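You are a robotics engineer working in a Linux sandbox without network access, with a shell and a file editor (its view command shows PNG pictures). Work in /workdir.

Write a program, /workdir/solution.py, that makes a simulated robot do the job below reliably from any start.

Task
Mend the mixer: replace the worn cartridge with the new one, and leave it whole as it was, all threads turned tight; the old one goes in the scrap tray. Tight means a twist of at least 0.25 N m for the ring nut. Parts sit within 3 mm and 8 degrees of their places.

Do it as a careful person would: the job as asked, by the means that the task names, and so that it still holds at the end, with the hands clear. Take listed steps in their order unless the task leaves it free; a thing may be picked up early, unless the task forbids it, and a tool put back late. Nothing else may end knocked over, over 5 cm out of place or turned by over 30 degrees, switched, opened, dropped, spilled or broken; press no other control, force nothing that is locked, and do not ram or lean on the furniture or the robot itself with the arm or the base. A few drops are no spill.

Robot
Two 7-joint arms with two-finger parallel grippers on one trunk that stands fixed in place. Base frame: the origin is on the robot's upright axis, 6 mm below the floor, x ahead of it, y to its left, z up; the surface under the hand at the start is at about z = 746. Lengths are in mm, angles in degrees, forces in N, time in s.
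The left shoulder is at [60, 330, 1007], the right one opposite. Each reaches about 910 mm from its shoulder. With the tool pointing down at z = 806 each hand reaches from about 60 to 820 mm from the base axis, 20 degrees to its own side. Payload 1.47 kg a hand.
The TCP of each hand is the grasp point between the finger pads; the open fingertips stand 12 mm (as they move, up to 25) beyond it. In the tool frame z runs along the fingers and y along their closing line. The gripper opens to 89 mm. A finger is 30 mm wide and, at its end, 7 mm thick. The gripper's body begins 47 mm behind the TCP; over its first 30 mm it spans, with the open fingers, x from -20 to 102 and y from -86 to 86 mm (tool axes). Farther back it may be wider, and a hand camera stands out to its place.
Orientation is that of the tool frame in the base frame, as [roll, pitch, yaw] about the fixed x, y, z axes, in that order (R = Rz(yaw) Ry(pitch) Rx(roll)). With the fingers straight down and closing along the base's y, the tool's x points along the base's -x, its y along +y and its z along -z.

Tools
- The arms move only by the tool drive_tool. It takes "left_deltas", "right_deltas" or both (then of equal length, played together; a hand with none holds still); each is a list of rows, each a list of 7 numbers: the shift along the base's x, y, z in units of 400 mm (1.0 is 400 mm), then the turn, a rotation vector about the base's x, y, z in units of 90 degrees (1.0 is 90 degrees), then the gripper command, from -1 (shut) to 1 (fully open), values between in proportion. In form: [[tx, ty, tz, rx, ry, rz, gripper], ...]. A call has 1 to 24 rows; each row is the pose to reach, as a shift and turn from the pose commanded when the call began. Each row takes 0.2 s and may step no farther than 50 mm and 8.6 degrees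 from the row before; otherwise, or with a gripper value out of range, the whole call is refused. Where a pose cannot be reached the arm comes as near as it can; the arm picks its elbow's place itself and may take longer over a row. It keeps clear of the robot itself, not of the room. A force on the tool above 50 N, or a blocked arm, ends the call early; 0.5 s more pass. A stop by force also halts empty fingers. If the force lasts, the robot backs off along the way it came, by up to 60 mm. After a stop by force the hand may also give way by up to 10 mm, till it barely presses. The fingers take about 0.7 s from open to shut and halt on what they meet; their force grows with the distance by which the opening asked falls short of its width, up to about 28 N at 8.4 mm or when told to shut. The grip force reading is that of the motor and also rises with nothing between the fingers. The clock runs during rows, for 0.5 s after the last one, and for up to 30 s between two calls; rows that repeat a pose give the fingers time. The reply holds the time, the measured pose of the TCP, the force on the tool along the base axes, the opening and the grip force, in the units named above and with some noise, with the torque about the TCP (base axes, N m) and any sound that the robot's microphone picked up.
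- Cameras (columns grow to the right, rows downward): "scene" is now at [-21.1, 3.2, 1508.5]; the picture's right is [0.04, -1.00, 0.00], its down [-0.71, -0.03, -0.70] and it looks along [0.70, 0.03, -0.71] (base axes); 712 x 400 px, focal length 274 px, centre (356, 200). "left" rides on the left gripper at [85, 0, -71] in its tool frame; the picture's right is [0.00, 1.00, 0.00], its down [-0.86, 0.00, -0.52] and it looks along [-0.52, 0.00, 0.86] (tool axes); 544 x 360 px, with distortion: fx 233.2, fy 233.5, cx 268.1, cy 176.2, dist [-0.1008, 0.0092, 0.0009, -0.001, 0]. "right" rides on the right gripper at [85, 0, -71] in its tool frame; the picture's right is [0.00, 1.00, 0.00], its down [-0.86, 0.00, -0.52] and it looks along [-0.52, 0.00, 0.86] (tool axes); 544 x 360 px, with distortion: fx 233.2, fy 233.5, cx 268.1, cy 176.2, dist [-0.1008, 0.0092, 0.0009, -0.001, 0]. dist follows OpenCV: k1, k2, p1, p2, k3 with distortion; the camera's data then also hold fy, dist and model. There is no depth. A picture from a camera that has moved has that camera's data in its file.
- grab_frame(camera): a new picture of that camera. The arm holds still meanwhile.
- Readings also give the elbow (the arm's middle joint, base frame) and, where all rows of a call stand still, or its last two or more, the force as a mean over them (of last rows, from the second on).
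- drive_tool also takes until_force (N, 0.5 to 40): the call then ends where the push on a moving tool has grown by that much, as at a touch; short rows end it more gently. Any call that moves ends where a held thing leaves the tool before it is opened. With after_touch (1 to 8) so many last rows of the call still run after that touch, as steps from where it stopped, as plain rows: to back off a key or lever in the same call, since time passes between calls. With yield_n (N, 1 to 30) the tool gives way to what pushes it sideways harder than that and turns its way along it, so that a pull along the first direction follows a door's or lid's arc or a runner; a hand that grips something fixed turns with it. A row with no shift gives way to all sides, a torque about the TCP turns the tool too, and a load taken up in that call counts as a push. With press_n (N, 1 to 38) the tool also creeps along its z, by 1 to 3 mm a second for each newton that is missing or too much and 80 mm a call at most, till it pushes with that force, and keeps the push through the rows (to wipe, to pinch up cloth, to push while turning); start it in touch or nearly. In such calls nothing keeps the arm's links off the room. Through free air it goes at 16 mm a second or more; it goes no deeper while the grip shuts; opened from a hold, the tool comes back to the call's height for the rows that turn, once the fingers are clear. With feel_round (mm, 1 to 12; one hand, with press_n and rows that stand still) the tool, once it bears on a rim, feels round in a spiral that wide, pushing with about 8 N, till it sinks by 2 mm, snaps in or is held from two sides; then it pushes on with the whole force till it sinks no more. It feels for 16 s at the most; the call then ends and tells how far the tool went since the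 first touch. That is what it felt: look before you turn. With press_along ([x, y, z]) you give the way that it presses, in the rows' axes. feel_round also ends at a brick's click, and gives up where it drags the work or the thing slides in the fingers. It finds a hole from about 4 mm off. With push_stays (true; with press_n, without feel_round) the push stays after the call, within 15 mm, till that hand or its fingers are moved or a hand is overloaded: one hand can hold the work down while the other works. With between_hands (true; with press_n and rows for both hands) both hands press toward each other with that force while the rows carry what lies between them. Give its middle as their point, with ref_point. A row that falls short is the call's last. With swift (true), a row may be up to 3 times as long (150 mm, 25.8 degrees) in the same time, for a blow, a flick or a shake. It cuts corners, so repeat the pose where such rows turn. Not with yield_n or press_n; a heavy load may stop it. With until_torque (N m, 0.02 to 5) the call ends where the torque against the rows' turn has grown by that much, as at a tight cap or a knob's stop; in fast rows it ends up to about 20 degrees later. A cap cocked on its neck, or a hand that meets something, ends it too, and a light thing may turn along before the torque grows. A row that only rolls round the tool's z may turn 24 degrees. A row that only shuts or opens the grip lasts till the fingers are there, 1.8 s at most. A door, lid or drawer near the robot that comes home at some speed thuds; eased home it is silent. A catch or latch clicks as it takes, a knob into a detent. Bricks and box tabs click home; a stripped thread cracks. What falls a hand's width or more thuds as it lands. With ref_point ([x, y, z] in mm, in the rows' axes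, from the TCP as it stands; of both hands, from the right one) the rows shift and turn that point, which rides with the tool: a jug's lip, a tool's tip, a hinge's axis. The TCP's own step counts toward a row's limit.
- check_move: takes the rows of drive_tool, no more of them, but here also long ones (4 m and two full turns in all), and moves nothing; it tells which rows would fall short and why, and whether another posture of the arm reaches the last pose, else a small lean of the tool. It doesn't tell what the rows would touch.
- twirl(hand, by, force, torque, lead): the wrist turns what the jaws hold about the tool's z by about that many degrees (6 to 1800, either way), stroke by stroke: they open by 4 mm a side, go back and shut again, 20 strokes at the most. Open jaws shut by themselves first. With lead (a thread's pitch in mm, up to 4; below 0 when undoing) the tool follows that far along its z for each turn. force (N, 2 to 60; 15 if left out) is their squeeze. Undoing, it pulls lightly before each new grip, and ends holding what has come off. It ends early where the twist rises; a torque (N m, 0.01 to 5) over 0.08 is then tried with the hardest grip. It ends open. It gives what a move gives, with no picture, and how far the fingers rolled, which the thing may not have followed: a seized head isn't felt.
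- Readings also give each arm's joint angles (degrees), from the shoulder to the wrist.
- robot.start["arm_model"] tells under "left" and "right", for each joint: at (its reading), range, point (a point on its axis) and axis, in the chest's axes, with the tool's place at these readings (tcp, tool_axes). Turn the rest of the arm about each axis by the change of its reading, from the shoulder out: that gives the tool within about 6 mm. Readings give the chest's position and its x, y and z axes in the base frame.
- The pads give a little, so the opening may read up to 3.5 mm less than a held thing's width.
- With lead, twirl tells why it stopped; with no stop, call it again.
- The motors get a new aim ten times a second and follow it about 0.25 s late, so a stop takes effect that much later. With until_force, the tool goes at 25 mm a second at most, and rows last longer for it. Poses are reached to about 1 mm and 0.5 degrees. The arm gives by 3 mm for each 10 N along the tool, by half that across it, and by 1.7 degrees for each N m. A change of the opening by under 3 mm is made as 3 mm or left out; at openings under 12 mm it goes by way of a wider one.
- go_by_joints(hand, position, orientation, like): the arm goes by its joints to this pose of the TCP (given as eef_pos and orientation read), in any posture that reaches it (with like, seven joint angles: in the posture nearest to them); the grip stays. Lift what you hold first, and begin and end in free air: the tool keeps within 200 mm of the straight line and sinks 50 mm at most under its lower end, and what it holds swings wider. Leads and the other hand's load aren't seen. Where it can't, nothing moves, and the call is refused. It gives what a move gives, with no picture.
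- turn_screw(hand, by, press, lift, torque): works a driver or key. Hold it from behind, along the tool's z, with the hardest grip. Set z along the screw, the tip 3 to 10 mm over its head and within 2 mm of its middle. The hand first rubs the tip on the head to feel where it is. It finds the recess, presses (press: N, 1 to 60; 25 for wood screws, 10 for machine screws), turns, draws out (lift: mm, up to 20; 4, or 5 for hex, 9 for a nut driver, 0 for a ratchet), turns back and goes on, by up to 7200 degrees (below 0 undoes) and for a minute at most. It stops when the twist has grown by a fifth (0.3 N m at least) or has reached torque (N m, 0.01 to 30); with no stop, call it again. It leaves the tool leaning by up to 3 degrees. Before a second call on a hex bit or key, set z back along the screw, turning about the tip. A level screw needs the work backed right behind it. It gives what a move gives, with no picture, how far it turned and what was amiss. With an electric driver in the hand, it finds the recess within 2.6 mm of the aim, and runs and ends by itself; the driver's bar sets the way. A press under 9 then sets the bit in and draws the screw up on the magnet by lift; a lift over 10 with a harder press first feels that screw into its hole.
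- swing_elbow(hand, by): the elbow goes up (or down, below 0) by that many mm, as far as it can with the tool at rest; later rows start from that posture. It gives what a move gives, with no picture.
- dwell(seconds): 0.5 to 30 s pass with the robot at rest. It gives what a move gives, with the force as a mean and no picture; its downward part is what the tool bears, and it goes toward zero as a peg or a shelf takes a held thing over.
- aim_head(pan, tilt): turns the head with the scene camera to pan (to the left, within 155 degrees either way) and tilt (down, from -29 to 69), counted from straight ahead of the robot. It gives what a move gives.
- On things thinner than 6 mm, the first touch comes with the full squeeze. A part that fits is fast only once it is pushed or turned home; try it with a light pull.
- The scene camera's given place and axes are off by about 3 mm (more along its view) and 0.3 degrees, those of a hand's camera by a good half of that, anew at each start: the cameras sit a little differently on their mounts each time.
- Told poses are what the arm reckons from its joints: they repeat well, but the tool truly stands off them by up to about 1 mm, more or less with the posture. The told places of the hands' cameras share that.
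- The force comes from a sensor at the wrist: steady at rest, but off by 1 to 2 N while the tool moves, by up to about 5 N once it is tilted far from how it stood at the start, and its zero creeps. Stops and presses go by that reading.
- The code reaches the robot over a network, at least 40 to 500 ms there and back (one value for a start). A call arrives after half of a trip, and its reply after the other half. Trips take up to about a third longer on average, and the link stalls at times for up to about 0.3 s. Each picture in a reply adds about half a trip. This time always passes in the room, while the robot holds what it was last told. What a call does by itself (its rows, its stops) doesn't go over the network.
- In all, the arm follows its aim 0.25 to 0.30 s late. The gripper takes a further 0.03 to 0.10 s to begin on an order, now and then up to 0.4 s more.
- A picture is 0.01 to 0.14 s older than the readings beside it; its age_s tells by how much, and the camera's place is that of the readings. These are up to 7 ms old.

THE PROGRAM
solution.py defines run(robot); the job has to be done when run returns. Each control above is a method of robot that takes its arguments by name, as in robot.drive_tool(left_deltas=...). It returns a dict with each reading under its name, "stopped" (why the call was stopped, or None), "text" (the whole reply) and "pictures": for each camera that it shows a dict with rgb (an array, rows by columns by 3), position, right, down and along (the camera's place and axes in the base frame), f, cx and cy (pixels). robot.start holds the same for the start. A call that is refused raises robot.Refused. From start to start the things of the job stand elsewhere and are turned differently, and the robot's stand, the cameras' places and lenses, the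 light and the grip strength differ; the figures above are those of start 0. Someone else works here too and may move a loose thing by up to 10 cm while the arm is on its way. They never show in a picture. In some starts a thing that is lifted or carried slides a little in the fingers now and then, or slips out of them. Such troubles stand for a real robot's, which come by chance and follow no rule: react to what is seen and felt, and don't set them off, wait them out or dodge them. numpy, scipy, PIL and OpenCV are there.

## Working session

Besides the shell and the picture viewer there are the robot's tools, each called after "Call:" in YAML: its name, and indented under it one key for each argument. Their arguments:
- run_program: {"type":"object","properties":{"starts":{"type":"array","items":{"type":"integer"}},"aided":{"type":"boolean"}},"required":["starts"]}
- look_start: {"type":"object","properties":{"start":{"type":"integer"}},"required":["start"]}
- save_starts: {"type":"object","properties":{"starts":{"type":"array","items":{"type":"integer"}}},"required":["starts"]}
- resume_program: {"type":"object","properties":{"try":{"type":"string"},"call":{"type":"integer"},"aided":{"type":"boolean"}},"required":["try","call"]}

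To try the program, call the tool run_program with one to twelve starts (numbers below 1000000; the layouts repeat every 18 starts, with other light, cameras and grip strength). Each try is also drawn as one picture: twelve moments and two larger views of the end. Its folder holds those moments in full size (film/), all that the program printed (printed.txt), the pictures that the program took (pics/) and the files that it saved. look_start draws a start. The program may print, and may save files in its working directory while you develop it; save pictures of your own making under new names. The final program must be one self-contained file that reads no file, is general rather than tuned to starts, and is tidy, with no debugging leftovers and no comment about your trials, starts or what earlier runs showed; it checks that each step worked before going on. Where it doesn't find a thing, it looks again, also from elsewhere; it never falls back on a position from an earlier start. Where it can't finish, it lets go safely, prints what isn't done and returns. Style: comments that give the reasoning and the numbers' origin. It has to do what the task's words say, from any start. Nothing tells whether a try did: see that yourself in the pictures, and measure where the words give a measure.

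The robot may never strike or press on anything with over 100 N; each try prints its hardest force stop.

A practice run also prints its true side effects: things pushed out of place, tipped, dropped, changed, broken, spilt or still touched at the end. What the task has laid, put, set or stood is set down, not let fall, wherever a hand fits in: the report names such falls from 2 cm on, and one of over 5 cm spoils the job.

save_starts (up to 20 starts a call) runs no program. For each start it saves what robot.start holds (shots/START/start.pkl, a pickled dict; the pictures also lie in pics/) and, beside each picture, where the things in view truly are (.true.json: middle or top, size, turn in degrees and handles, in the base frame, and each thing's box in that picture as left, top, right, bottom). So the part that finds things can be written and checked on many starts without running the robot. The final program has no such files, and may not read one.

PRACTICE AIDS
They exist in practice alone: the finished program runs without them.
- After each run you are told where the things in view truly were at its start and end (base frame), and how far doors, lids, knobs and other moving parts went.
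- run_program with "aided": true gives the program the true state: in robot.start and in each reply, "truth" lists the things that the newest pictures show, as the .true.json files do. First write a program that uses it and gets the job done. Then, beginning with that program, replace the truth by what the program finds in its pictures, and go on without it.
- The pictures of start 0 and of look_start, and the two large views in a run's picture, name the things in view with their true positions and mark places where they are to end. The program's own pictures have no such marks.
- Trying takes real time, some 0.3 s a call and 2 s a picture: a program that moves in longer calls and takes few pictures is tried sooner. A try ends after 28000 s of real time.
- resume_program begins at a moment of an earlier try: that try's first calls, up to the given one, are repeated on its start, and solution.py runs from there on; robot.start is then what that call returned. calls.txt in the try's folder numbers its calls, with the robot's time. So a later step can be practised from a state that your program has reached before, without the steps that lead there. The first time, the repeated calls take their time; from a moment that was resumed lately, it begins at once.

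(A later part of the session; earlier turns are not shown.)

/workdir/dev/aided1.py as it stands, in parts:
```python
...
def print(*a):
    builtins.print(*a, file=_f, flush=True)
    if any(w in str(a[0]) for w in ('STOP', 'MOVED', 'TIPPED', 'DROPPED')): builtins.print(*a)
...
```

```bash
cd /workdir && cat src/10_hand.py && cat dev/aided1.py
```

```text
import math

import cv2
import numpy as np
from scipy.optimize import least_squares
from scipy.spatial.transform import Rotation

UP = np.array([0.0, 0.0, 1.0])


class Trouble(Exception):
    """A step failed and the program knows no way on."""


class Lost(Exception):
    """The carried part has left the fingers."""


def wrap(angle):
    return (angle + 180.0) % 360.0 - 180.0


def unit(angle):
    """Level unit vector with this bearing from the base's x."""
    return np.array([math.cos(math.radians(angle)), math.sin(math.radians(angle)), 0.0])


def bearing(vector):
    return math.degrees(math.atan2(vector[1], vector[0]))


def turn(rotvec):
    return Rotation.from_rotvec(rotvec, degrees=True).as_matrix()


def rotvec_of(matrix):
    return Rotation.from_matrix(matrix).as_rotvec(degrees=True)


def at(xy, z):
    return np.array([xy[0], xy[1], z], float)


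def tool_axes(heading, lean=0.0):
    """Fingers down with the camera's side toward `heading`; `lean` tips the camera's side up."""
    return turn(heading * UP) @ turn([0, -lean, 0]) @ np.diag([1.0, -1.0, -1.0])


def tip_reach(opening):
    """How far the fingertips stand beyond the TCP: they swing on 55 mm links (12 mm open, 25 at most)."""
    return math.sqrt(55.0 ** 2 - ((opening - 18.0) / 2) ** 2) - 30.1


class Hand:
    """One arm: its last readings, its reach and its moves."""

    # From the arm model: shoulder to wrist at full stretch, then sideways and along the tool to the TCP.
    STRETCH, WRIST_SIDE, WRIST_BACK = 649.0, 76.0, 247.0

    def __init__(self, robot, side):
        self.robot, self.side = robot, side
        self.shoulder = np.array(robot.start['arm_model'][side]['point'][0]) + robot.start['chest position']
        self.opening = 89.0
        self.load = None
        self.note(robot.start)

    def note(self, reply):
        def read(name):
            return np.array(reply[f'{self.side}_{name}'], float)
        self.reply = reply
        self.place, self.force, self.torque = read('eef_pos'), read('wrist_force'), read('wrist_torque')
        self.axes = Rotation.from_euler('xyz', read('orientation'), degrees=True).as_matrix()
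        self.width = float(read('grip_width'))
        self.wrist_roll = read('joint angles')[6] * (1 if self.side == 'left' else -1)

    def said(self, words):
        return words in self.reply['text']

    # ---- reach

    def spare_reach(self, place, axes):
        """How many mm the arm has left before it is stretched at this pose."""
        along = axes[:, 2]
        flange = place - self.WRIST_BACK * along - self.shoulder
        axial = flange @ along
        radial = np.linalg.norm(flange - axial * along)
        return self.STRETCH - math.hypot(axial, radial - self.WRIST_SIDE)

    def roll_at(self, place, heading):
        """The last joint's angle with the elbow up: zero with the camera's side away from the shoulder."""
        return wrap(heading - bearing(place - self.shoulder))

    def reaches(self, place, axes, spare=5.0):
        near = np.linalg.norm((place - self.shoulder)[:2]) < 260
        return (not near and self.spare_reach(place, axes) >= spare
                and abs(self.roll_at(place, bearing(axes[:, 0]))) <= 165)

    # ---- moves

    def drive(self, poses, rest=0, **options):
        """Play (shift, rotation matrix) rows, given from the present pose. False if they were stopped."""
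        poses = list(poses) + [poses[-1]] * rest
        grip = float(np.clip(self.opening / 44.5 - 1, -1, 1))
        done_shift, done_turn = np.zeros(3), np.eye(3)
        for first in range(0, len(poses), 24):
            part = poses[first:first + 24]
            rows = [[*map(float, (shift - done_shift) / 400), *map(float, rotvec_of(rot @ done_turn.T) / 90), grip]
                    for shift, rot in part]
            self.note(self.robot.drive_tool(**{f'{self.side}_deltas': rows}, **options))
            if self.reply['stopped']:
                return False
            done_shift, done_turn = part[-1]
        return True

    def shift(self, by, step=25.0, rest=0, **options):
        by = np.asarray(by, float)
        count = max(1, math.ceil(np.linalg.norm(by) / step))
        return self.drive([(by * (k + 1) / count, np.eye(3)) for k in range(count)], rest, **options)

    def line(self, start, end, roll, step):
        """Poses from start to end, rolling the way that keeps the last joint inside its range."""
        (p0, r0), (p1, r1) = start, end
        h0, h1 = bearing(r0[:, 0]), bearing(r1[:, 0])
        swing = wrap(h1 - h0)
        arrives = roll + swing - wrap(bearing(p1 - self.shoulder) - bearing(p0 - self.shoulder))
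        if abs(swing) > 20:
            swing -= 360 * round((arrives - self.roll_at(p1, h1)) / 360)
        tilt = rotvec_of(turn(-swing * UP) @ r1 @ r0.T)
        count = max(1, math.ceil(np.linalg.norm(p1 - p0) / step), math.ceil(math.hypot(swing, np.linalg.norm(tilt)) / 8))
        parts = np.arange(1, count + 1) / count
        return [(p0 + t * (p1 - p0), turn(t * swing * UP) @ turn(t * tilt) @ r0) for t in parts]

    def follow(self, poses, **options):
        return self.drive([(p - self.place, r @ self.axes.T) for p, r in poses], **options)

    def go(self, place, axes=None, step=30.0, **options):
        end = (np.asarray(place, float), self.axes if axes is None else axes)
        return self.follow(self.line((self.place, self.axes), end, self.wrist_roll, step), **options)

    def settle(self, place, axes, within=0.35):
        """Creep to a pose in free air. The joints stick by about 0.5 mm, so errors are taken up in part only."""
        for _ in range(5):
            off, askew = place - self.place, rotvec_of(axes @ self.axes.T)
            if np.linalg.norm(off[:2]) < within and abs(off[2]) < 2 * within and np.linalg.norm(askew) < 0.45:
                return
            if np.linalg.norm(off) > 3 or np.linalg.norm(askew) > 3:
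                self.go(place, axes, step=10)
            else:
                self.drive([(0.75 * off, turn(0.75 * askew))])

    def open_to(self, opening):
        self.opening = float(np.clip(opening, 0, 89))
        self.shift([0, 0, 0])

    def touch_down(self, depth, force=3.0, step=2.0):
        """Sink until something is felt; True if it was."""
        self.shift(-depth * UP, step, until_force=force)
        return bool(self.reply['stopped'])

    def picture(self):
        reply = self.robot.grab_frame(camera=self.side)
        self.truth = reply.get('truth', [])
        return reply['pictures'][self.side]
import json
np.set_printoptions(suppress=True, precision=1, linewidth=200)
LOG = []
import builtins
_f = open('log.txt', 'w')
def print(*a):
    builtins.print(*a, file=_f, flush=True)
    if any(w in str(a[0]) for w in ('STOP', 'MOVED', 'TIPPED', 'DROPPED')): builtins.print(*a)
def run(robot):
    try:
        job(robot)
    finally:
        json.dump(LOG, open('log.json', 'w'))

def job(robot):
    L, R = Hand(robot, 'left'), Hand(robot, 'right')
    known = {}
    npic = [0]
    def shot(h, tag):
        p = h.picture()
        for t in h.truth: known[t['name']] = t
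        LOG.append(dict(tag=tag, side=h.side, place=list(h.place), axes=h.axes.tolist(), width=h.width, truth=h.truth, pos=list(p['position'])))
    def log(h, tag):
        extra = [l for l in h.reply['text'].split('\n') if not l.startswith(('left_', 'right_', 'chest', 'head', 't:', 'left joints', 'right joints'))]
        print(tag, 't %.0f p %s F %s w %.1f gf %.1f' % (h.reply['t'], h.place, h.force, h.width, h.reply[h.side + '_gripper_force']), ' | '.join(extra)[:200])
    def chk(h, tag, ok):
        if not ok: log(h, 'STOP ' + tag)
    for h, sg in ((R, -1), (L, 1)):
        h.go([400, sg * 250, 1080], tool_axes(0, 25), step=45); shot(h, 'survey')
        h.go([600, sg * 170, 1080], tool_axes(0, 25), step=45); shot(h, 'survey')
        if h is R: h.go([350, -400, 1050], tool_axes(0), step=45)
    d = known['dome cover']; M = at(d['centre'], 0); spout = d['yaw'] - 90
    T = known['new cartridge']['foot_top_z'][0]
    s = (known['tap lever']['foot_top_z'][1] - T) / 142.8
    H = spout + 180; RM = tool_axes(H)
    print('mixer', M, spout, T, s, 'leaflet', known.get('leaflet'))
    zt = T + 143 * s
    L.go(at(M, zt + 35) - 60 * unit(H), RM); shot(L, 'mixer')
    for hd in (-135, -45, 45, 135):
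        L.go(at(M, zt + 22), tool_axes(H + hd)); shot(L, 'calib')
    L.go(at(M, zt + 22), RM); shot(L, 'calib')
    def free(xy, others):
        return all(np.linalg.norm(xy[:2] - np.array(o[:2])) > r for o, r in others)
    others = [(known['new cartridge']['centre'], 150), (known['scrap']['top'], 140), (M, 190), (M + 90 * unit(spout), 140)]
    cands = sorted([np.array([x, y, 0.]) for x in range(360, 640, 10) for y in range(0, 520, 10)], key=lambda c: np.linalg.norm(c - M))
    spots = {}
    for n in ('tap lever', 'dome cover', 'hot stop ring', 'ring nut', 'worn cartridge'):
        spots[n] = next(c for c in cands if free(c, others)); others.append((spots[n], 100))
        if n == 'tap lever': others.append((spots[n] + 60 * unit(spout), 90))
    geo = {'tap lever': (114.5, 40, 2, 28.3), 'dome cover': (79.3, 49.3, 2, 34.4), 'hot stop ring': (99.3, 31.2, 1.2, 7.8), 'ring nut': (85, 44, 2, 14.3), 'worn cartridge': (59.2, 22.9, 38, 70)}
    def rel(h, n):
        t = known[n]
        print('   ', n, 'in tool', h.axes.T @ (np.array(t['centre']) - h.place), 'yaw', wrap(t['yaw'] - bearing(h.axes[:, 0])).__round__(0), 'tilt', t['tilt'], 'c', t['centre'], 'w', h.width)
    def axis(n):
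        t = known[n]; c = at(t['centre'], 0)
        return c - {'tap lever': 29.2 * s, 'worn cartridge': 1.5, 'new cartridge': 1.5}.get(n, 0) * unit(t['yaw'] - 90)
    safe = T + 165 * s
    for n, (foot, dia, up, tall) in geo.items():
        zg = T + (foot + up) * s + tip_reach(dia * s)
        RM = tool_axes(H + (210 if n == 'worn cartridge' else 0))
        L.opening = dia * s + 20
        L.go(at(M, safe), RM); shot(L, 'over ' + n)
        L.go(at(M, zg), RM, step=12); L.settle(at(M, zg), RM); shot(L, 'around ' + n)
        if n == 'ring nut':
            for k in range(4):
                L.note(robot.twirl(hand='left', by=-1440, force=30, lead=-1.5)); log(L, 'untwirl')
                if L.said('come off'): break
            L.opening = 0
        else:
            L.open_to(0); log(L, 'shut ' + n); shot(L, 'gripped ' + n); rel(L, n)
            peak = 0; z0 = L.place[2]
            for k in range(22):
                chk(L, 'pull', L.shift([0, 0, 3], step=1, yield_n=1))
                peak = max(peak, -L.force[2])
                if L.said('heard'): log(L, 'pull')
                if L.place[2] > z0 + 5 and -L.force[2] < 2: break
            print('  peak pull', peak, 'rise', L.place[2] - z0)
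        ztop = T + 135 * s + 8 + up * s + tip_reach(dia * s)
        if n == 'worn cartridge': ztop -= 35 * s
        chk(L, 'lift', L.shift([0, 0, ztop - L.place[2]], step=6))
        shot(L, 'lifted ' + n); rel(L, n)
        chk(L, 'carry', L.go(at(spots[n], ztop), RM))
        zs = T + up * s + tip_reach(dia * s)
        chk(L, 'lower', L.go(at(spots[n], zs + 10), RM)); shot(L, 'carried ' + n); rel(L, n)
        L.touch_down(25); L.open_to(dia * s + 20); shot(L, 'set ' + n); rel(L, n)
        L.go(at(spots[n], safe), RM); shot(L, 'overset ' + n)
    L.go(at(M, safe), RM); shot(L, 'seat')
    L.go(at(M, T + 125), RM); shot(L, 'seat')
    L.go(at(M, safe), RM)
    for n in reversed(geo):
        foot, dia, up, tall = geo[n]
        RM = tool_axes(H + (210 if n == 'worn cartridge' else 0))
        zs = T + up * s + tip_reach(dia * s)
        L.opening = dia * s + 22
        L.go(at(spots[n], safe), RM); shot(L, 'approach ' + n)
        c = axis(n)
        if np.linalg.norm(c - spots[n]) > 4: print('MOVED', n, known[n], spots[n])
        if known[n]['tilt'] > 5: print('TIPPED', n, known[n]); return
        RG = RM if n not in ('tap lever', 'worn cartridge') else turn((known[n]['yaw'] - 90 - spout) * UP) @ RM
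        L.go(at(c, safe), RG)
        L.go(at(c, zs), RG, step=20); L.settle(at(c, zs), RG); shot(L, 'aroundtable ' + n)
        L.open_to(0); shot(L, 'grippedtable ' + n); rel(L, n)
        ztop = T + 135 * s + 8 + up * s + tip_reach(dia * s)
        if n == 'worn cartridge': ztop -= 35 * s
        chk(L, 'lift', L.go(at(c, ztop), RG))
        chk(L, 'carry', L.go(at(M, ztop), RM)); shot(L, 'hover ' + n); rel(L, n)
        if L.width < 5: print('DROPPED', n); return
        L.settle(at(L.place + M - axis(n), ztop), RM)
        zg = T + (foot + up) * s + tip_reach(dia * s)
        L.touch_down(ztop - zg + 8); log(L, 'touch, over home by %.1f' % (L.place[2] - zg))
        if n == 'worn cartridge':
            for k in range(14):
                L.shift([0, 0, -4], step=1, yield_n=1)
                if k % 3 == 0: log(L, 'push')
                if L.place[2] < zg + 3 and L.force[2] > 12: break
            log(L, 'pushed %.1f' % (L.place[2] - zg))
        elif n == 'ring nut':
            if L.place[2] - zg > 8:
                L.shift([0, 0, 0], rest=3, press_n=6, feel_round=3); log(L, 'feel %.1f' % (L.place[2] - zg))
                L.touch_down(15); log(L, 'touch %.1f' % (L.place[2] - zg))
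            shot(L, 'laid ' + n)
            for k in range(2):
                L.note(robot.twirl(hand='left', by=1440, force=20, lead=1.5, torque=0.38)); log(L, 'twirl %.1f' % (L.place[2] - zg))
                if L.said('stopped'): break
        elif n == 'hot stop ring':
            if L.place[2] - zg > 3:
                L.shift([0, 0, 0], rest=3, press_n=6, feel_round=3); log(L, 'feel %.1f' % (L.place[2] - zg))
                L.touch_down(15); log(L, 'touch %.1f' % (L.place[2] - zg))
        else:
            shot(L, 'laid ' + n); rel(L, n)
            L.open_to(dia * s + 15); shot(L, 'released ' + n); rel(L, n)
            L.go(at(M, T + (foot + tall) * s + 30), RM)
            L.open_to(22 if n == 'dome cover' else 0)
            L.touch_down(15); z0 = L.place[2]; log(L, 'top %.1f' % (z0 - T - (foot + tall) * s - 24.5))
            for k in range(14):
                f = L.force[2]
                L.shift([0, 0, -3], step=1, yield_n=1)
                if L.said('heard') or L.force[2] > 36: break
            log(L, 'pressed %.1f before %.1f' % (L.place[2] - z0, f))
            L.shift([0, 0, 3 * k + 8], step=5)
        if n not in ('tap lever', 'dome cover'): L.open_to(dia * s + 20)
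        L.go(at(M, safe + (15 if n == 'tap lever' else 0)), RM); shot(L, 'done ' + n); print('   ', known[n])
```

```bash
cd /workdir && cat dev/data.py dev/geo.py dev/mont.py; nproc; free -m; df -h /workdir /tmp; python3 -c "import cv2, numpy, scipy; print(cv2.__version__, numpy.__version__, scipy.__version__)"; pip list 2>/dev/null | head -60
```

```text
import json,glob,sys,os
sys.path.insert(0,os.path.dirname(__file__))
from geo import *
def entries(d):
    L=json.load(open(d+'/log.json'))
    F=sorted(f for f in glob.glob(d+'/pics/*.png') if not os.path.basename(f).startswith('000'))
    F.sort(key=lambda f:int(os.path.basename(f).split('_')[0]))
    assert len(F)>=len(L),(len(F),len(L))
    for e,f in zip(L,F):
        e['file']=f; e['place']=np.array(e['place']); e['axes']=np.array(e['axes'])
    return L
def pick(d,tag): return [e for e in entries(d) if e['tag']==tag]
RUNS=['runs/018_start1']+['runs/019_start%d'%s for s in (2,3,5,6,7,8,9)]
if __name__=='__main__':
    out=[]
    for d in sys.argv[1].split(','):
        d=[r for r in sorted(glob.glob('runs/*'+d)) if os.path.exists(r+'/log.json')][-1]
        for tag in sys.argv[2:]:
            k=0
            if '#' in tag: tag,k=tag.split('#'); k=int(k)
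            p=pick(d,tag); out.append(p[k]['file'] if len(p)>k else 'shots/0/pics/000_left.png')
    print(' '.join(out))
import json, cv2, numpy as np
def load(path):
    path=path[:-4] if path.endswith('.png') else path
    d=json.load(open(path+'.json'))
    d={k:(np.array(v,float) if isinstance(v,list) else v) for k,v in d.items()}
    d['rgb']=cv2.imread(path+'.png')[...,::-1].copy()
    return d
def KD(p):
    return np.array([[p['f'],0,p['cx']],[0,p.get('fy',p['f']),p['cy']],[0,0,1.]]), np.array(p.get('dist',np.zeros(5)),float)
def ray(p,uv):
    K,D=KD(p); uv=np.array(uv,float).reshape(-1,1,2)
    n=cv2.undistortPointsIter(uv,K,D,None,None,(3,30,1e-9)).reshape(-1,2)
    return n[:,:1]*p['right']+n[:,1:]*p['down']+p['along']
def onz(p,uv,z):
    r=ray(p,uv); return p['position']+r*((z-p['position'][2])/r[:,2:])
def proj(p,X):
    K,D=KD(p); X=np.array(X,float).reshape(-1,3)-p['position']
    c=np.stack([X@p['right'],X@p['down'],X@p['along']],1)
    return cv2.projectPoints(c,np.zeros(3),np.zeros(3),K,D)[0].reshape(-1,2)
def tri(obs):
    A=np.zeros((3,3));b=np.zeros(3)
    for p,uv in obs:
        r=ray(p,uv)[0]; r/=np.linalg.norm(r); M=np.eye(3)-np.outer(r,r); A+=M; b+=M@p['position']
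    return np.linalg.solve(A,b)
import sys, cv2, numpy as np
# usage: mont.py out cols scale [crop=x0,y0,x1,y1] [rot] files...
out, cols, sc = sys.argv[1], int(sys.argv[2]), float(sys.argv[3])
crop=None; rot=False; ims=[]; gam=1
for a in sys.argv[4:]:
    if a.startswith('crop='):
        crop=[int(v) for v in a[5:].split(',')] if a[5:] else None; continue
    if a.startswith('gam='): gam=float(a[4:]); continue
    if a=='rot': rot=not rot; continue
    im=cv2.imread(a)
    if crop: im=im[crop[1]:crop[3],crop[0]:crop[2]]
    if rot: im=im[::-1,::-1]
    if gam!=1: im=(255*(im/255.)**gam).astype(np.uint8)
    im=cv2.resize(np.ascontiguousarray(im),None,fx=sc,fy=sc,interpolation=cv2.INTER_CUBIC if sc>=1 else cv2.INTER_AREA)
    p=a.split('/'); lab=(p[1] if len(p)>2 else '')+' '+p[-1][:-4]
    cv2.putText(im,lab,(3,12),0,0.4,(0,255,255),1)
    ims.append(im)
h=max(i.shape[0] for i in ims); w=max(i.shape[1] for i in ims)
rows=-(-len(ims)//cols)
M=np.zeros((rows*h,cols*w,3),np.uint8)
for k,i in enumerate(ims): M[k//cols*h:k//cols*h+i.shape[0],k%cols*w:k%cols*w+i.shape[1]]=i
cv2.imwrite(out,M)
2
               total        used        free      shared  buff/cache   available
Mem:            3984         196        3885          13          45        3787
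Swap:              0           0           0
Filesystem      Size  Used Avail Use% Mounted on
/dev/vda        252G  1.4G   80G   2% /
/dev/vda        252G  1.4G   80G   2% /
4.12.0 2.3.5 1.16.1
```

View /workdir/start0/pics/000_scene.png

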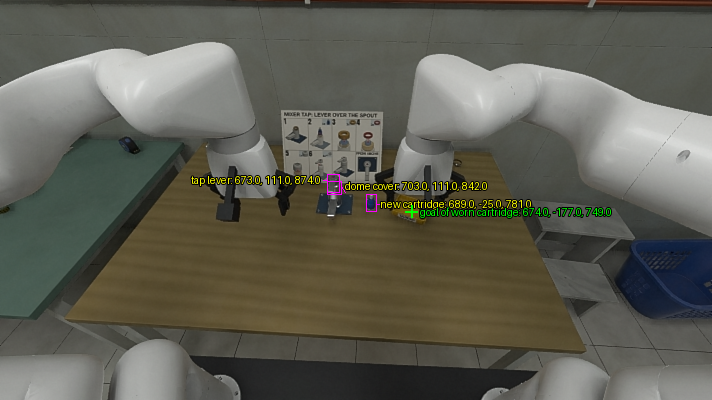

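View /workdir/start0/pics/000_left.png

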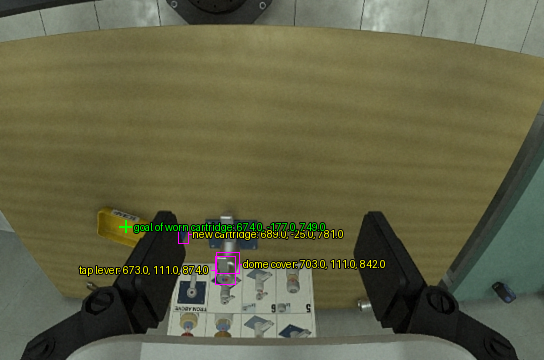

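```bash
cd /workdir && ls shots/0 shots/0/pics pics runs/019_start2; cat shots/0/pics/000_scene.true.json | head -150; cat runs/019_start2/log.txt | cut -c1-220 | head -120
```

```text
pics:

runs/019_start2:
calls.txt
film.png
log.json
log.txt
printed.txt
solution.py

shots/0:
pics
start.pkl

shots/0/pics:
000_left.json
000_left.png
000_left.true.json
000_right.json
000_right.png
000_right.true.json
000_scene.json
000_scene.png
000_scene.true.json
{"time_s": 0.0, "things": [{"name": "new cartridge", "centre": [689.0, -25.0, 781.0], "size": [33.0, 36.0, 70.0], "yaw": 138.0, "tilt": 0, "foot_top_z": [746.0, 815.0], "box": [366, 194, 376, 211]}, {"name": "dome cover", "centre": [703.0, 111.0, 842.0], "size": [49.0, 49.0, 34.0], "yaw": -91.0, "tilt": 0, "foot_top_z": [825.0, 860.0], "box": [327, 181, 341, 194]}, {"name": "tap lever", "centre": [673.0, 111.0, 874.0], "size": [40.0, 98.0, 28.0], "yaw": -91.0, "tilt": 0, "foot_top_z": [860.0, 889.0], "box": [327, 174, 339, 192]}, {"name": "scrap", "top": [674.0, -177.0, 749.0], "size": [122.0, 90.0], "yaw": -114.0}]}mixer [690. 208.   0.] -182.0 736.0 0.9733893557422968 leaflet {'name': 'leaflet', 'centre': [910.0, 146.0, 865.0], 'size': [411.0, 188.0, 260.0], 'yaw': -98.0, 'tilt': 0, 'foot_top_z': [736.0, 995.0]}
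shut tap lever t 44 p [690.1 208.  873.4] F [-0.3  0.1  0.4] w 39.3 gf 27.6 
    tap lever in tool [-29.2  -0.   11.2] yaw -90.0 tilt 0 c [661.0, 209.0, 862.0] w 39.3
pull t 49 p [695.4 206.2 896.5] F [ 0.8 -0.5  3.3] w 39.3 gf 28.1 heard: pop
  peak pull 17.0 rise 23.100000000000023
    tap lever in tool [-28.8  -0.4  11.9] yaw -91.0 tilt 1 c [663.0, 209.0, 879.0] w 39.3
    tap lever in tool [-30.4  -0.4  11.6] yaw -91.0 tilt 0 c [560.0, 372.0, 760.0] w 39.3
    tap lever in tool [-28.6  -0.4  11.3] yaw -91.0 tilt 0 c [562.0, 372.0, 750.0] w 59.1
shut dome cover t 65 p [690.  208.4 838.8] F [-0.4  0.1  0.4] w 47.9 gf 27.7 
    dome cover in tool [0.  0.4 8.8] yaw -90.0 tilt 0 c [690.0, 208.0, 830.0] w 47.9
pull t 68 p [690.  208.  851.6] F [-3.6  0.5 -1.7] w 47.9 gf 27.3 heard: pop
  peak pull 12.1 rise 12.800000000000068
    dome cover in tool [-0.8 -0.3  8.6] yaw -90.0 tilt 2 c [688.0, 208.0, 888.0] w 47.9
    dome cover in tool [-0.4 -0.2  8.6] yaw -90.0 tilt 1 c [480.0, 290.0, 762.0] w 47.9
    dome cover in tool [-0.3 -0.4  8.3] yaw -90.0 tilt 0 c [480.0, 290.0, 753.0] w 68.3
shut hot stop ring t 87 p [690.  207.8 859.1] F [-0.4  0.2  0.4] w 30.7 gf 27.8 
    hot stop ring in tool [ 0.  -0.2 22.1] yaw -90.0 tilt 0 c [690.0, 208.0, 837.0] w 30.7
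  peak pull 0 rise 5.5
    hot stop ring in tool [-0.3 -0.1 22.7] yaw -90.0 tilt 0 c [689.0, 208.0, 879.0] w 30.7
    hot stop ring in tool [-0.6 -0.3 22.1] yaw -90.0 tilt 0 c [470.0, 150.0, 750.0] w 30.7
    hot stop ring in tool [ 0.1  0.4 23. ] yaw -90.0 tilt 0 c [471.0, 149.0, 739.0] w 50.2
untwirl t 177 p [689.6 208.5 847.3] F [-0.3 -0.1  0.5] w 64.4 gf 0.0 fingers rolled: -880.0 | strokes: 6
untwirl t 195 p [689.5 208.5 854.4] F [ 0.  -0.1  0.1] w 42.9 gf 27.4 fingers rolled: -180.0 | strokes: 2 | stopped: it has come off its thread and is still held
    ring nut in tool [ 0.6 -0.3 18.2] yaw 90.0 tilt 1 c [689.0, 208.0, 883.0] w 42.9
    ring nut in tool [-0.1 -0.1 18.6] yaw 90.0 tilt 0 c [630.0, 470.0, 754.0] w 42.9
    ring nut in tool [ 1.   0.2 17.5] yaw 90.0 tilt 0 c [631.0, 470.0, 743.0] w 62.4
shut worn cartridge t 217 p [690.  208.7 855.7] F [-0.3  1.8  0.9] w 22.4 gf 27.6 
    worn cartridge in tool [ 2.1  0.4 27.7] yaw 60.0 tilt 0 c [688.0, 208.0, 828.0] w 22.4
  peak pull 11.5 rise 32.89999999999998
    worn cartridge in tool [ 2.3  0.5 27.6] yaw 60.0 tilt 1 c [688.0, 208.0, 873.0] w 22.4
    worn cartridge in tool [ 1.9  1.1 28.4] yaw 59.0 tilt 0 c [388.0, 220.0, 779.0] w 22.4
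    worn cartridge in tool [ 1.8  0.  27.6] yaw 59.0 tilt 0 c [389.0, 219.0, 770.0] w 41.9
    worn cartridge in tool [ 0.8  0.4 28.5] yaw 60.0 tilt 0 c [389.0, 219.0, 770.0] w 22.4
    worn cartridge in tool [ 1.1  1.1 28.8] yaw 60.0 tilt 0 c [689.0, 208.0, 874.0] w 22.4
touch, over home by 30.9 t 268 p [690.1 207.9 886.4] F [-0.2 -0.2  0.6] w 22.4 gf 27.9 stopped in row 11 (left hand): the force on the tool changed by as much as was asked; the commanded pose now lies on the row's line, 
push t 269 p [690.1 207.8 886.4] F [-2.8  0.5  6.3] w 22.4 gf 27.9 
push t 274 p [690.6 208.2 878.9] F [-5.5  1.4 12.3] w 22.4 gf 28.3 
push t 278 p [690.4 208.  866.4] F [-3.7  1.1 11.9] w 22.4 gf 28.1 
push t 282 p [690.3 208.  856.7] F [-8.5  1.9 14.9] w 22.4 gf 28.4 
pushed 1.2 t 282 p [690.3 208.  856.7] F [-8.5  1.9 14.9] w 22.4 gf 28.4 
    {'name': 'worn cartridge', 'centre': [689.0, 208.0, 828.0], 'size': [33.0, 35.0, 68.0], 'yaw': -92.0, 'tilt': 2, 'foot_top_z': [794.0, 863.0]}
    ring nut in tool [ 0.1 -0.4 18.6] yaw 90.0 tilt 0 c [631.0, 470.0, 743.0] w 42.9
    ring nut in tool [-0.2  0.2 19.8] yaw 90.0 tilt 1 c [691.0, 208.0, 882.0] w 42.9
touch, over home by 4.5 t 314 p [689.7 208.3 848.7] F [ 0.1 -0.6  0.4] w 42.9 gf 27.8 stopped in row 5 (left hand): the force on the tool changed by as much as was asked; the commanded pose now lies on the row's line, as
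twirl 2.5 t 387 p [689.4 208.  846.7] F [-0.1 -0.5  0. ] w 64.7 gf 0.0 fingers rolled: 1028.0 | strokes: 8 | stopped: the twist at the wrist rose to the torque asked for
    {'name': 'ring nut', 'centre': [690.0, 208.0, 826.0], 'size': [43.0, 43.0, 14.0], 'yaw': 110.0, 'tilt': 0, 'foot_top_z': [819.0, 833.0]}
    hot stop ring in tool [-0.1  0.1 23.3] yaw -90.0 tilt 0 c [471.0, 149.0, 739.0] w 30.7
    hot stop ring in tool [-0.6 -0.2 22.8] yaw -90.0 tilt 0 c [690.0, 209.0, 878.0] w 30.7
touch, over home by 10.0 t 411 p [690.7 207.9 868.4] F [-0.4 -0.5  0. ] w 30.7 gf 28.1 stopped in row 18 (left hand): the force on the tool changed by as much as was asked; the commanded pose now lies on the row's line, 
feel 1.1 t 418 p [689.4 207.9 859.5] F [-0.1 -0.4  0.4] w 30.7 gf 28.4 the left tool went since the first touch: [-1.2, 0.2, 0.1] | stopped in row 4 (left hand): it sank and bears again, or is held from two sides; the co
touch 1.1 t 419 p [689.5 207.8 859.5] F [-0.1 -0.5  0.2] w 30.7 gf 28.1 stopped in row 3 (left hand): the force on the tool changed by as much as was asked; the commanded pose now lies on the row's line, as far along as 
    {'name': 'hot stop ring', 'centre': [689.0, 208.0, 837.0], 'size': [31.0, 31.0, 7.0], 'yaw': -92.0, 'tilt': 0, 'foot_top_z': [833.0, 840.0]}
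    dome cover in tool [ 0.1 -0.2  7.6] yaw -90.0 tilt 0 c [480.0, 290.0, 753.0] w 47.9
    dome cover in tool [0.4 0.4 8.1] yaw -90.0 tilt 1 c [691.0, 208.0, 892.0] w 47.9
touch, over home by 1.8 t 446 p [690.  207.9 839.8] F [-0.4 -0.6  0.6] w 47.9 gf 28.2 stopped in row 10 (left hand): the force on the tool changed by as much as was asked; the commanded pose now lies on the row's line, a
    dome cover in tool [ 0.  -0.1  7.8] yaw -91.0 tilt 1 c [690.0, 208.0, 832.0] w 47.9
    dome cover in tool [ 0.1 -0.1  8.6] yaw -91.0 tilt 0 c [690.0, 208.0, 831.0] w 63.4
top 2.2 t 451 p [690.4 208.1 873.4] F [-0.4 -0.8  0.7] w 22.1 gf 0.0 stopped in row 5 (left hand): the force on the tool changed by as much as was asked; the commanded pose now lies on the row's line, as far along as the
pressed -1.9 before 13.9 t 457 p [690.3 208.4 871.5] F [-3.9 -0.3 17. ] w 22.8 gf 1.4 heard: snap
    {'name': 'dome cover', 'centre': [690.0, 208.0, 830.0], 'size': [48.0, 48.0, 34.0], 'yaw': -93.0, 'tilt': 0, 'foot_top_z': [813.0, 847.0]}
    tap lever in tool [40.5  0.6 12.4] yaw -91.0 tilt 0 c [631.0, 368.0, 750.0] w 20.5
    tap lever in tool [40.2  1.1 13.4] yaw -91.0 tilt 1 c [731.0, 205.0, 889.0] w 20.5
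touch, over home by 12.4 t 481 p [621.2 211.7 885.7] F [-0.3 -1.5 -0.8] w 20.5 gf 27.7 stopped in row 10 (left hand): the force on the tool changed by as much as was asked; the commanded pose now lies on the row's line, 
    tap lever in tool [39.8  0.3 12.8] yaw -90.0 tilt 1 c [661.0, 210.0, 873.0] w 20.5
    tap lever in tool [39.9  3.3 23.8] yaw -88.0 tilt 0 c [661.0, 208.0, 863.0] w 54.1
top -2.8 t 486 p [690.2 207.5 896.7] F [-0.5 -0.6  1. ] w 0.0 gf 20.8 stopped in row 6 (left hand): the force on the tool changed by as much as was asked; the commanded pose now lies on the row's line, as far along as th
pressed -1.2 before 25.8 t 498 p [691.3 207.2 895.5] F [-6.5  0.4 31.1] w 0.0 gf 22.2 heard: snap
    {'name': 'tap lever', 'centre': [661.0, 208.0, 862.0], 'size': [39.0, 96.0, 28.0], 'yaw': -90.0, 'tilt': 0, 'foot_top_z': [848.0, 875.0]}
```

```bash
cd /workdir && cat src/10_hand.py dev/aided1.py > solution.py && mkdir -p data
```

```text
(no output)
```

Call:
run_program:
  starts: [0]
  aided: true

```text
start 0: the program ran to its end; ended at 542 s after 284 calls; force stops 0; side effects: none; picture: runs/021_start0/film.png
truly, at the start (base frame, mm): new cartridge middle [689.0, -25.0, 781.0], turned 138.0 degrees; dome cover middle [703.0, 111.0, 842.0], turned -91.0 degrees; tap lever middle [673.0, 111.0, 874.0], turned -91.0 degrees; scrap top [674.0, -177.0, 749.0], turned -114.0 degrees
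truly, at the end (base frame, mm): new cartridge middle [689.0, -25.0, 781.0], turned 138.0 degrees; dome cover middle [703.0, 111.0, 842.0], turned -91.0 degrees; tap lever middle [673.0, 112.0, 874.0], turned -91.0 degrees; scrap top [674.0, -177.0, 749.0], turned -114.0 degrees; leaflet middle [911.0, 134.0, 871.0], turned -89.0 degrees; scrap tray middle [674.0, -177.0, 759.0], turned -114.0 degrees
```

```bash
cd /workdir && ls runs/021_start0/pics | wc -l && du -sh runs/021_start0 && cp -r runs/021_start0 data/ && python3 dev/mont.py pics/m.png 3 1 $(python3 dev/data.py start0 survey#0 survey#1 survey#2 survey#3 mixer calib#0 calib#1 calib#2 calib#3) && python3 dev/mont.py pics/m2.png 3 1 $(python3 dev/data.py start0 "over tap lever" "around tap lever" "lifted tap lever" "over dome cover" "around dome cover" "lifted dome cover" "over hot stop ring" "around hot stop ring" "lifted hot stop ring" "over ring nut" "lifted ring nut" "lifted worn cartridge")
```

```text
158
26M	runs/021_start0
```

View /workdir/pics/m.png

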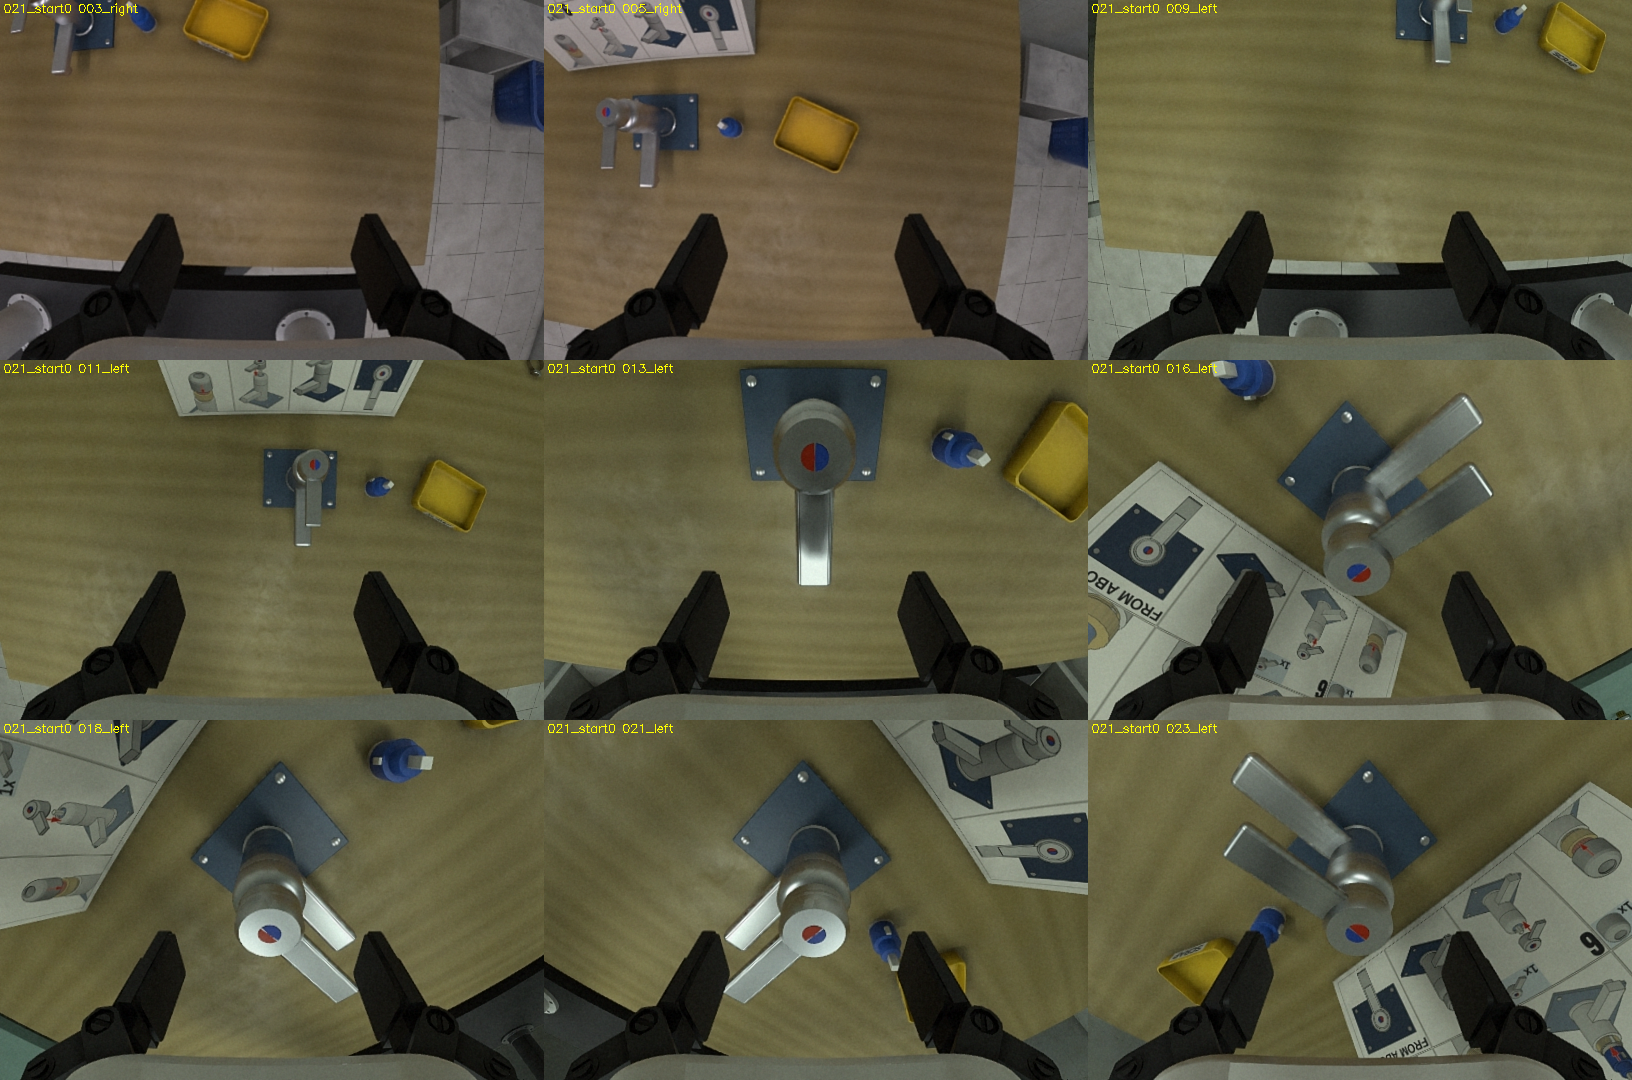

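View /workdir/pics/m2.png

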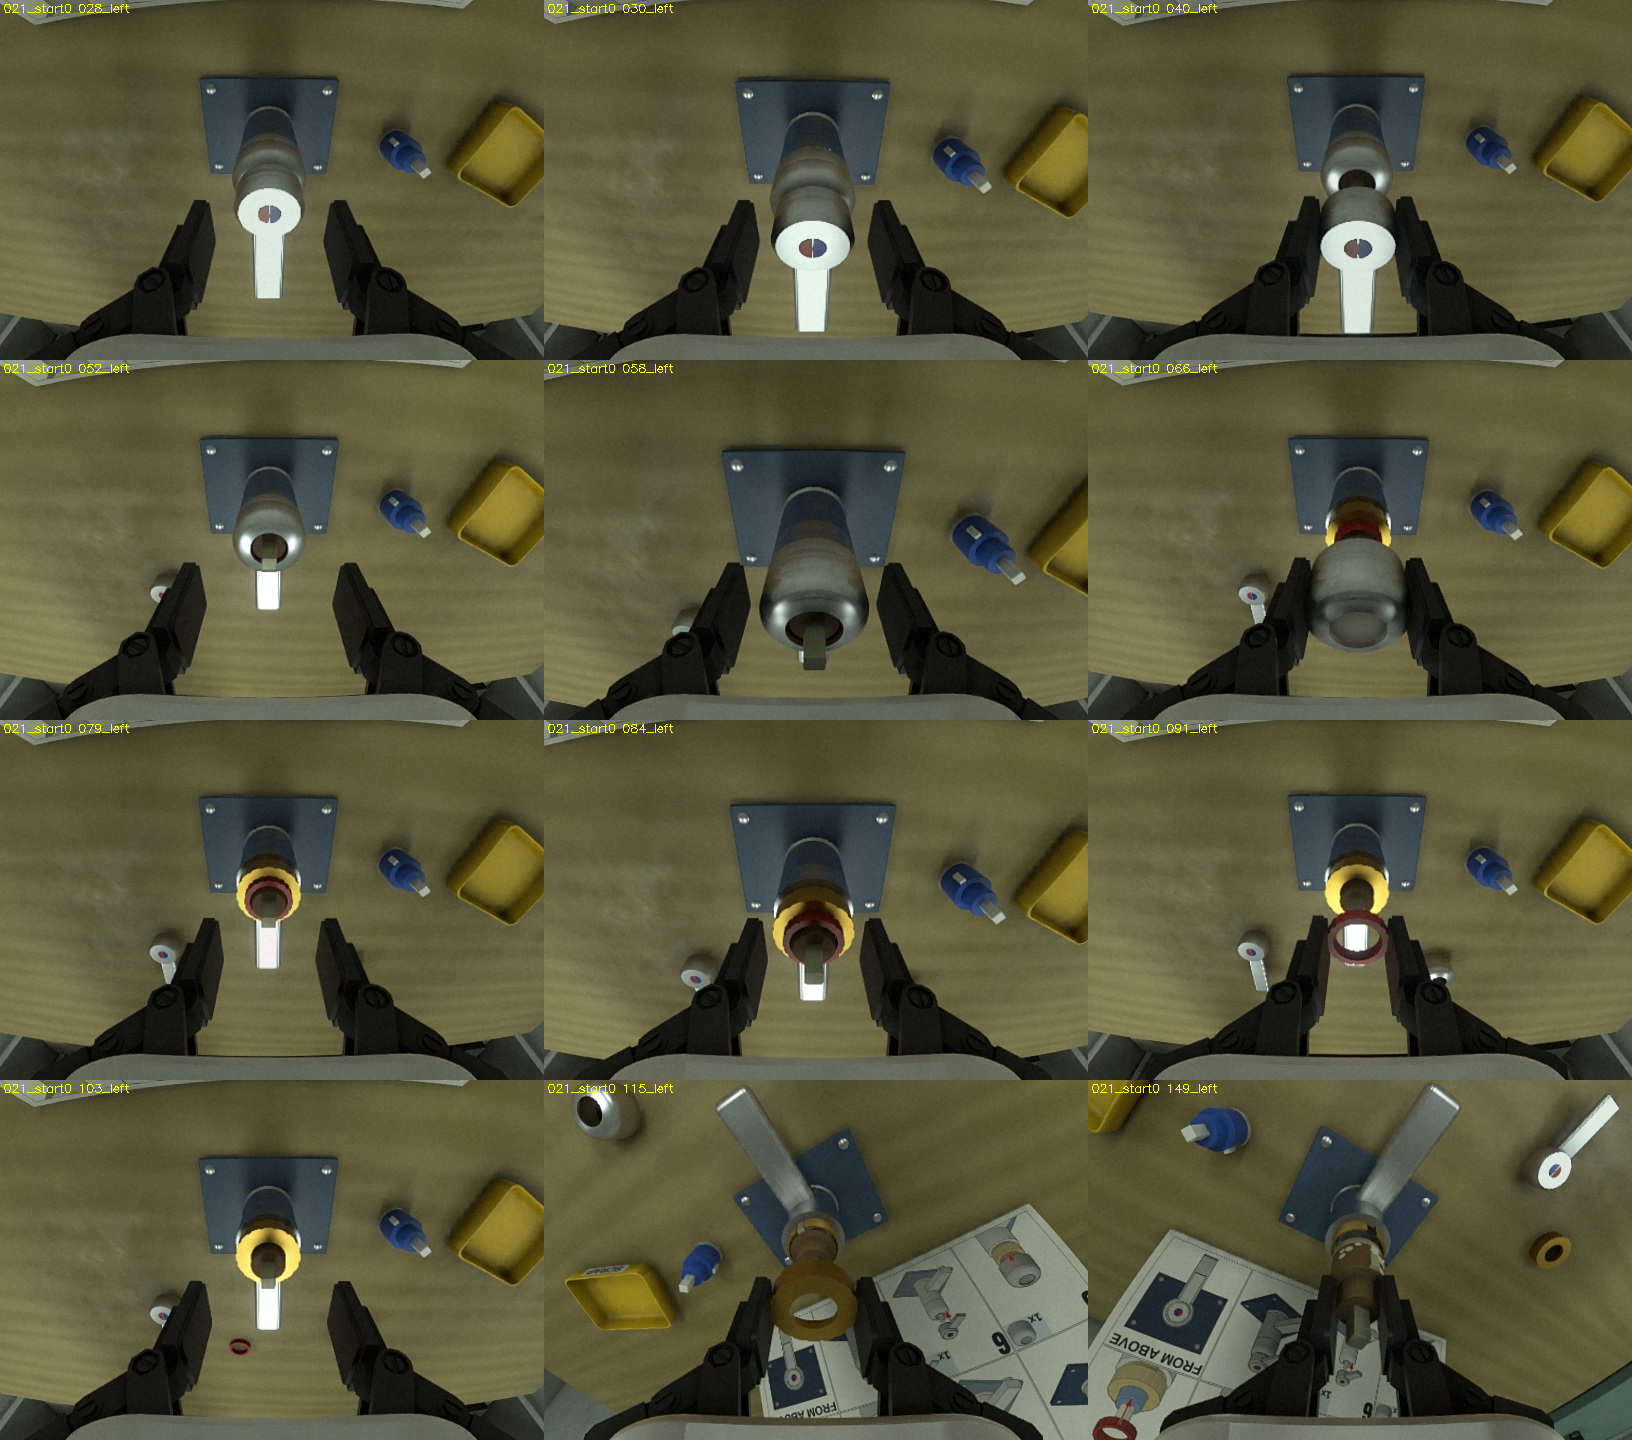

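```bash
cd /workdir && python3 dev/mont.py pics/m.png 3 1 $(python3 dev/data.py start0 "approach worn cartridge" "aroundtable worn cartridge" "hover worn cartridge" "approach ring nut" "aroundtable ring nut" "hover ring nut" "approach hot stop ring" "aroundtable hot stop ring" "hover hot stop ring" "approach dome cover" "aroundtable dome cover" "carried dome cover") && python3 dev/mont.py pics/m2.png 4 2.5 crop=190,120,350,340 $(python3 dev/data.py start0 "seat#0" "seat#1" "over worn cartridge" "around worn cartridge" "hover worn cartridge" "carried worn cartridge" "approach tap lever" "aroundtable tap lever")
```

```text
(no output)
```

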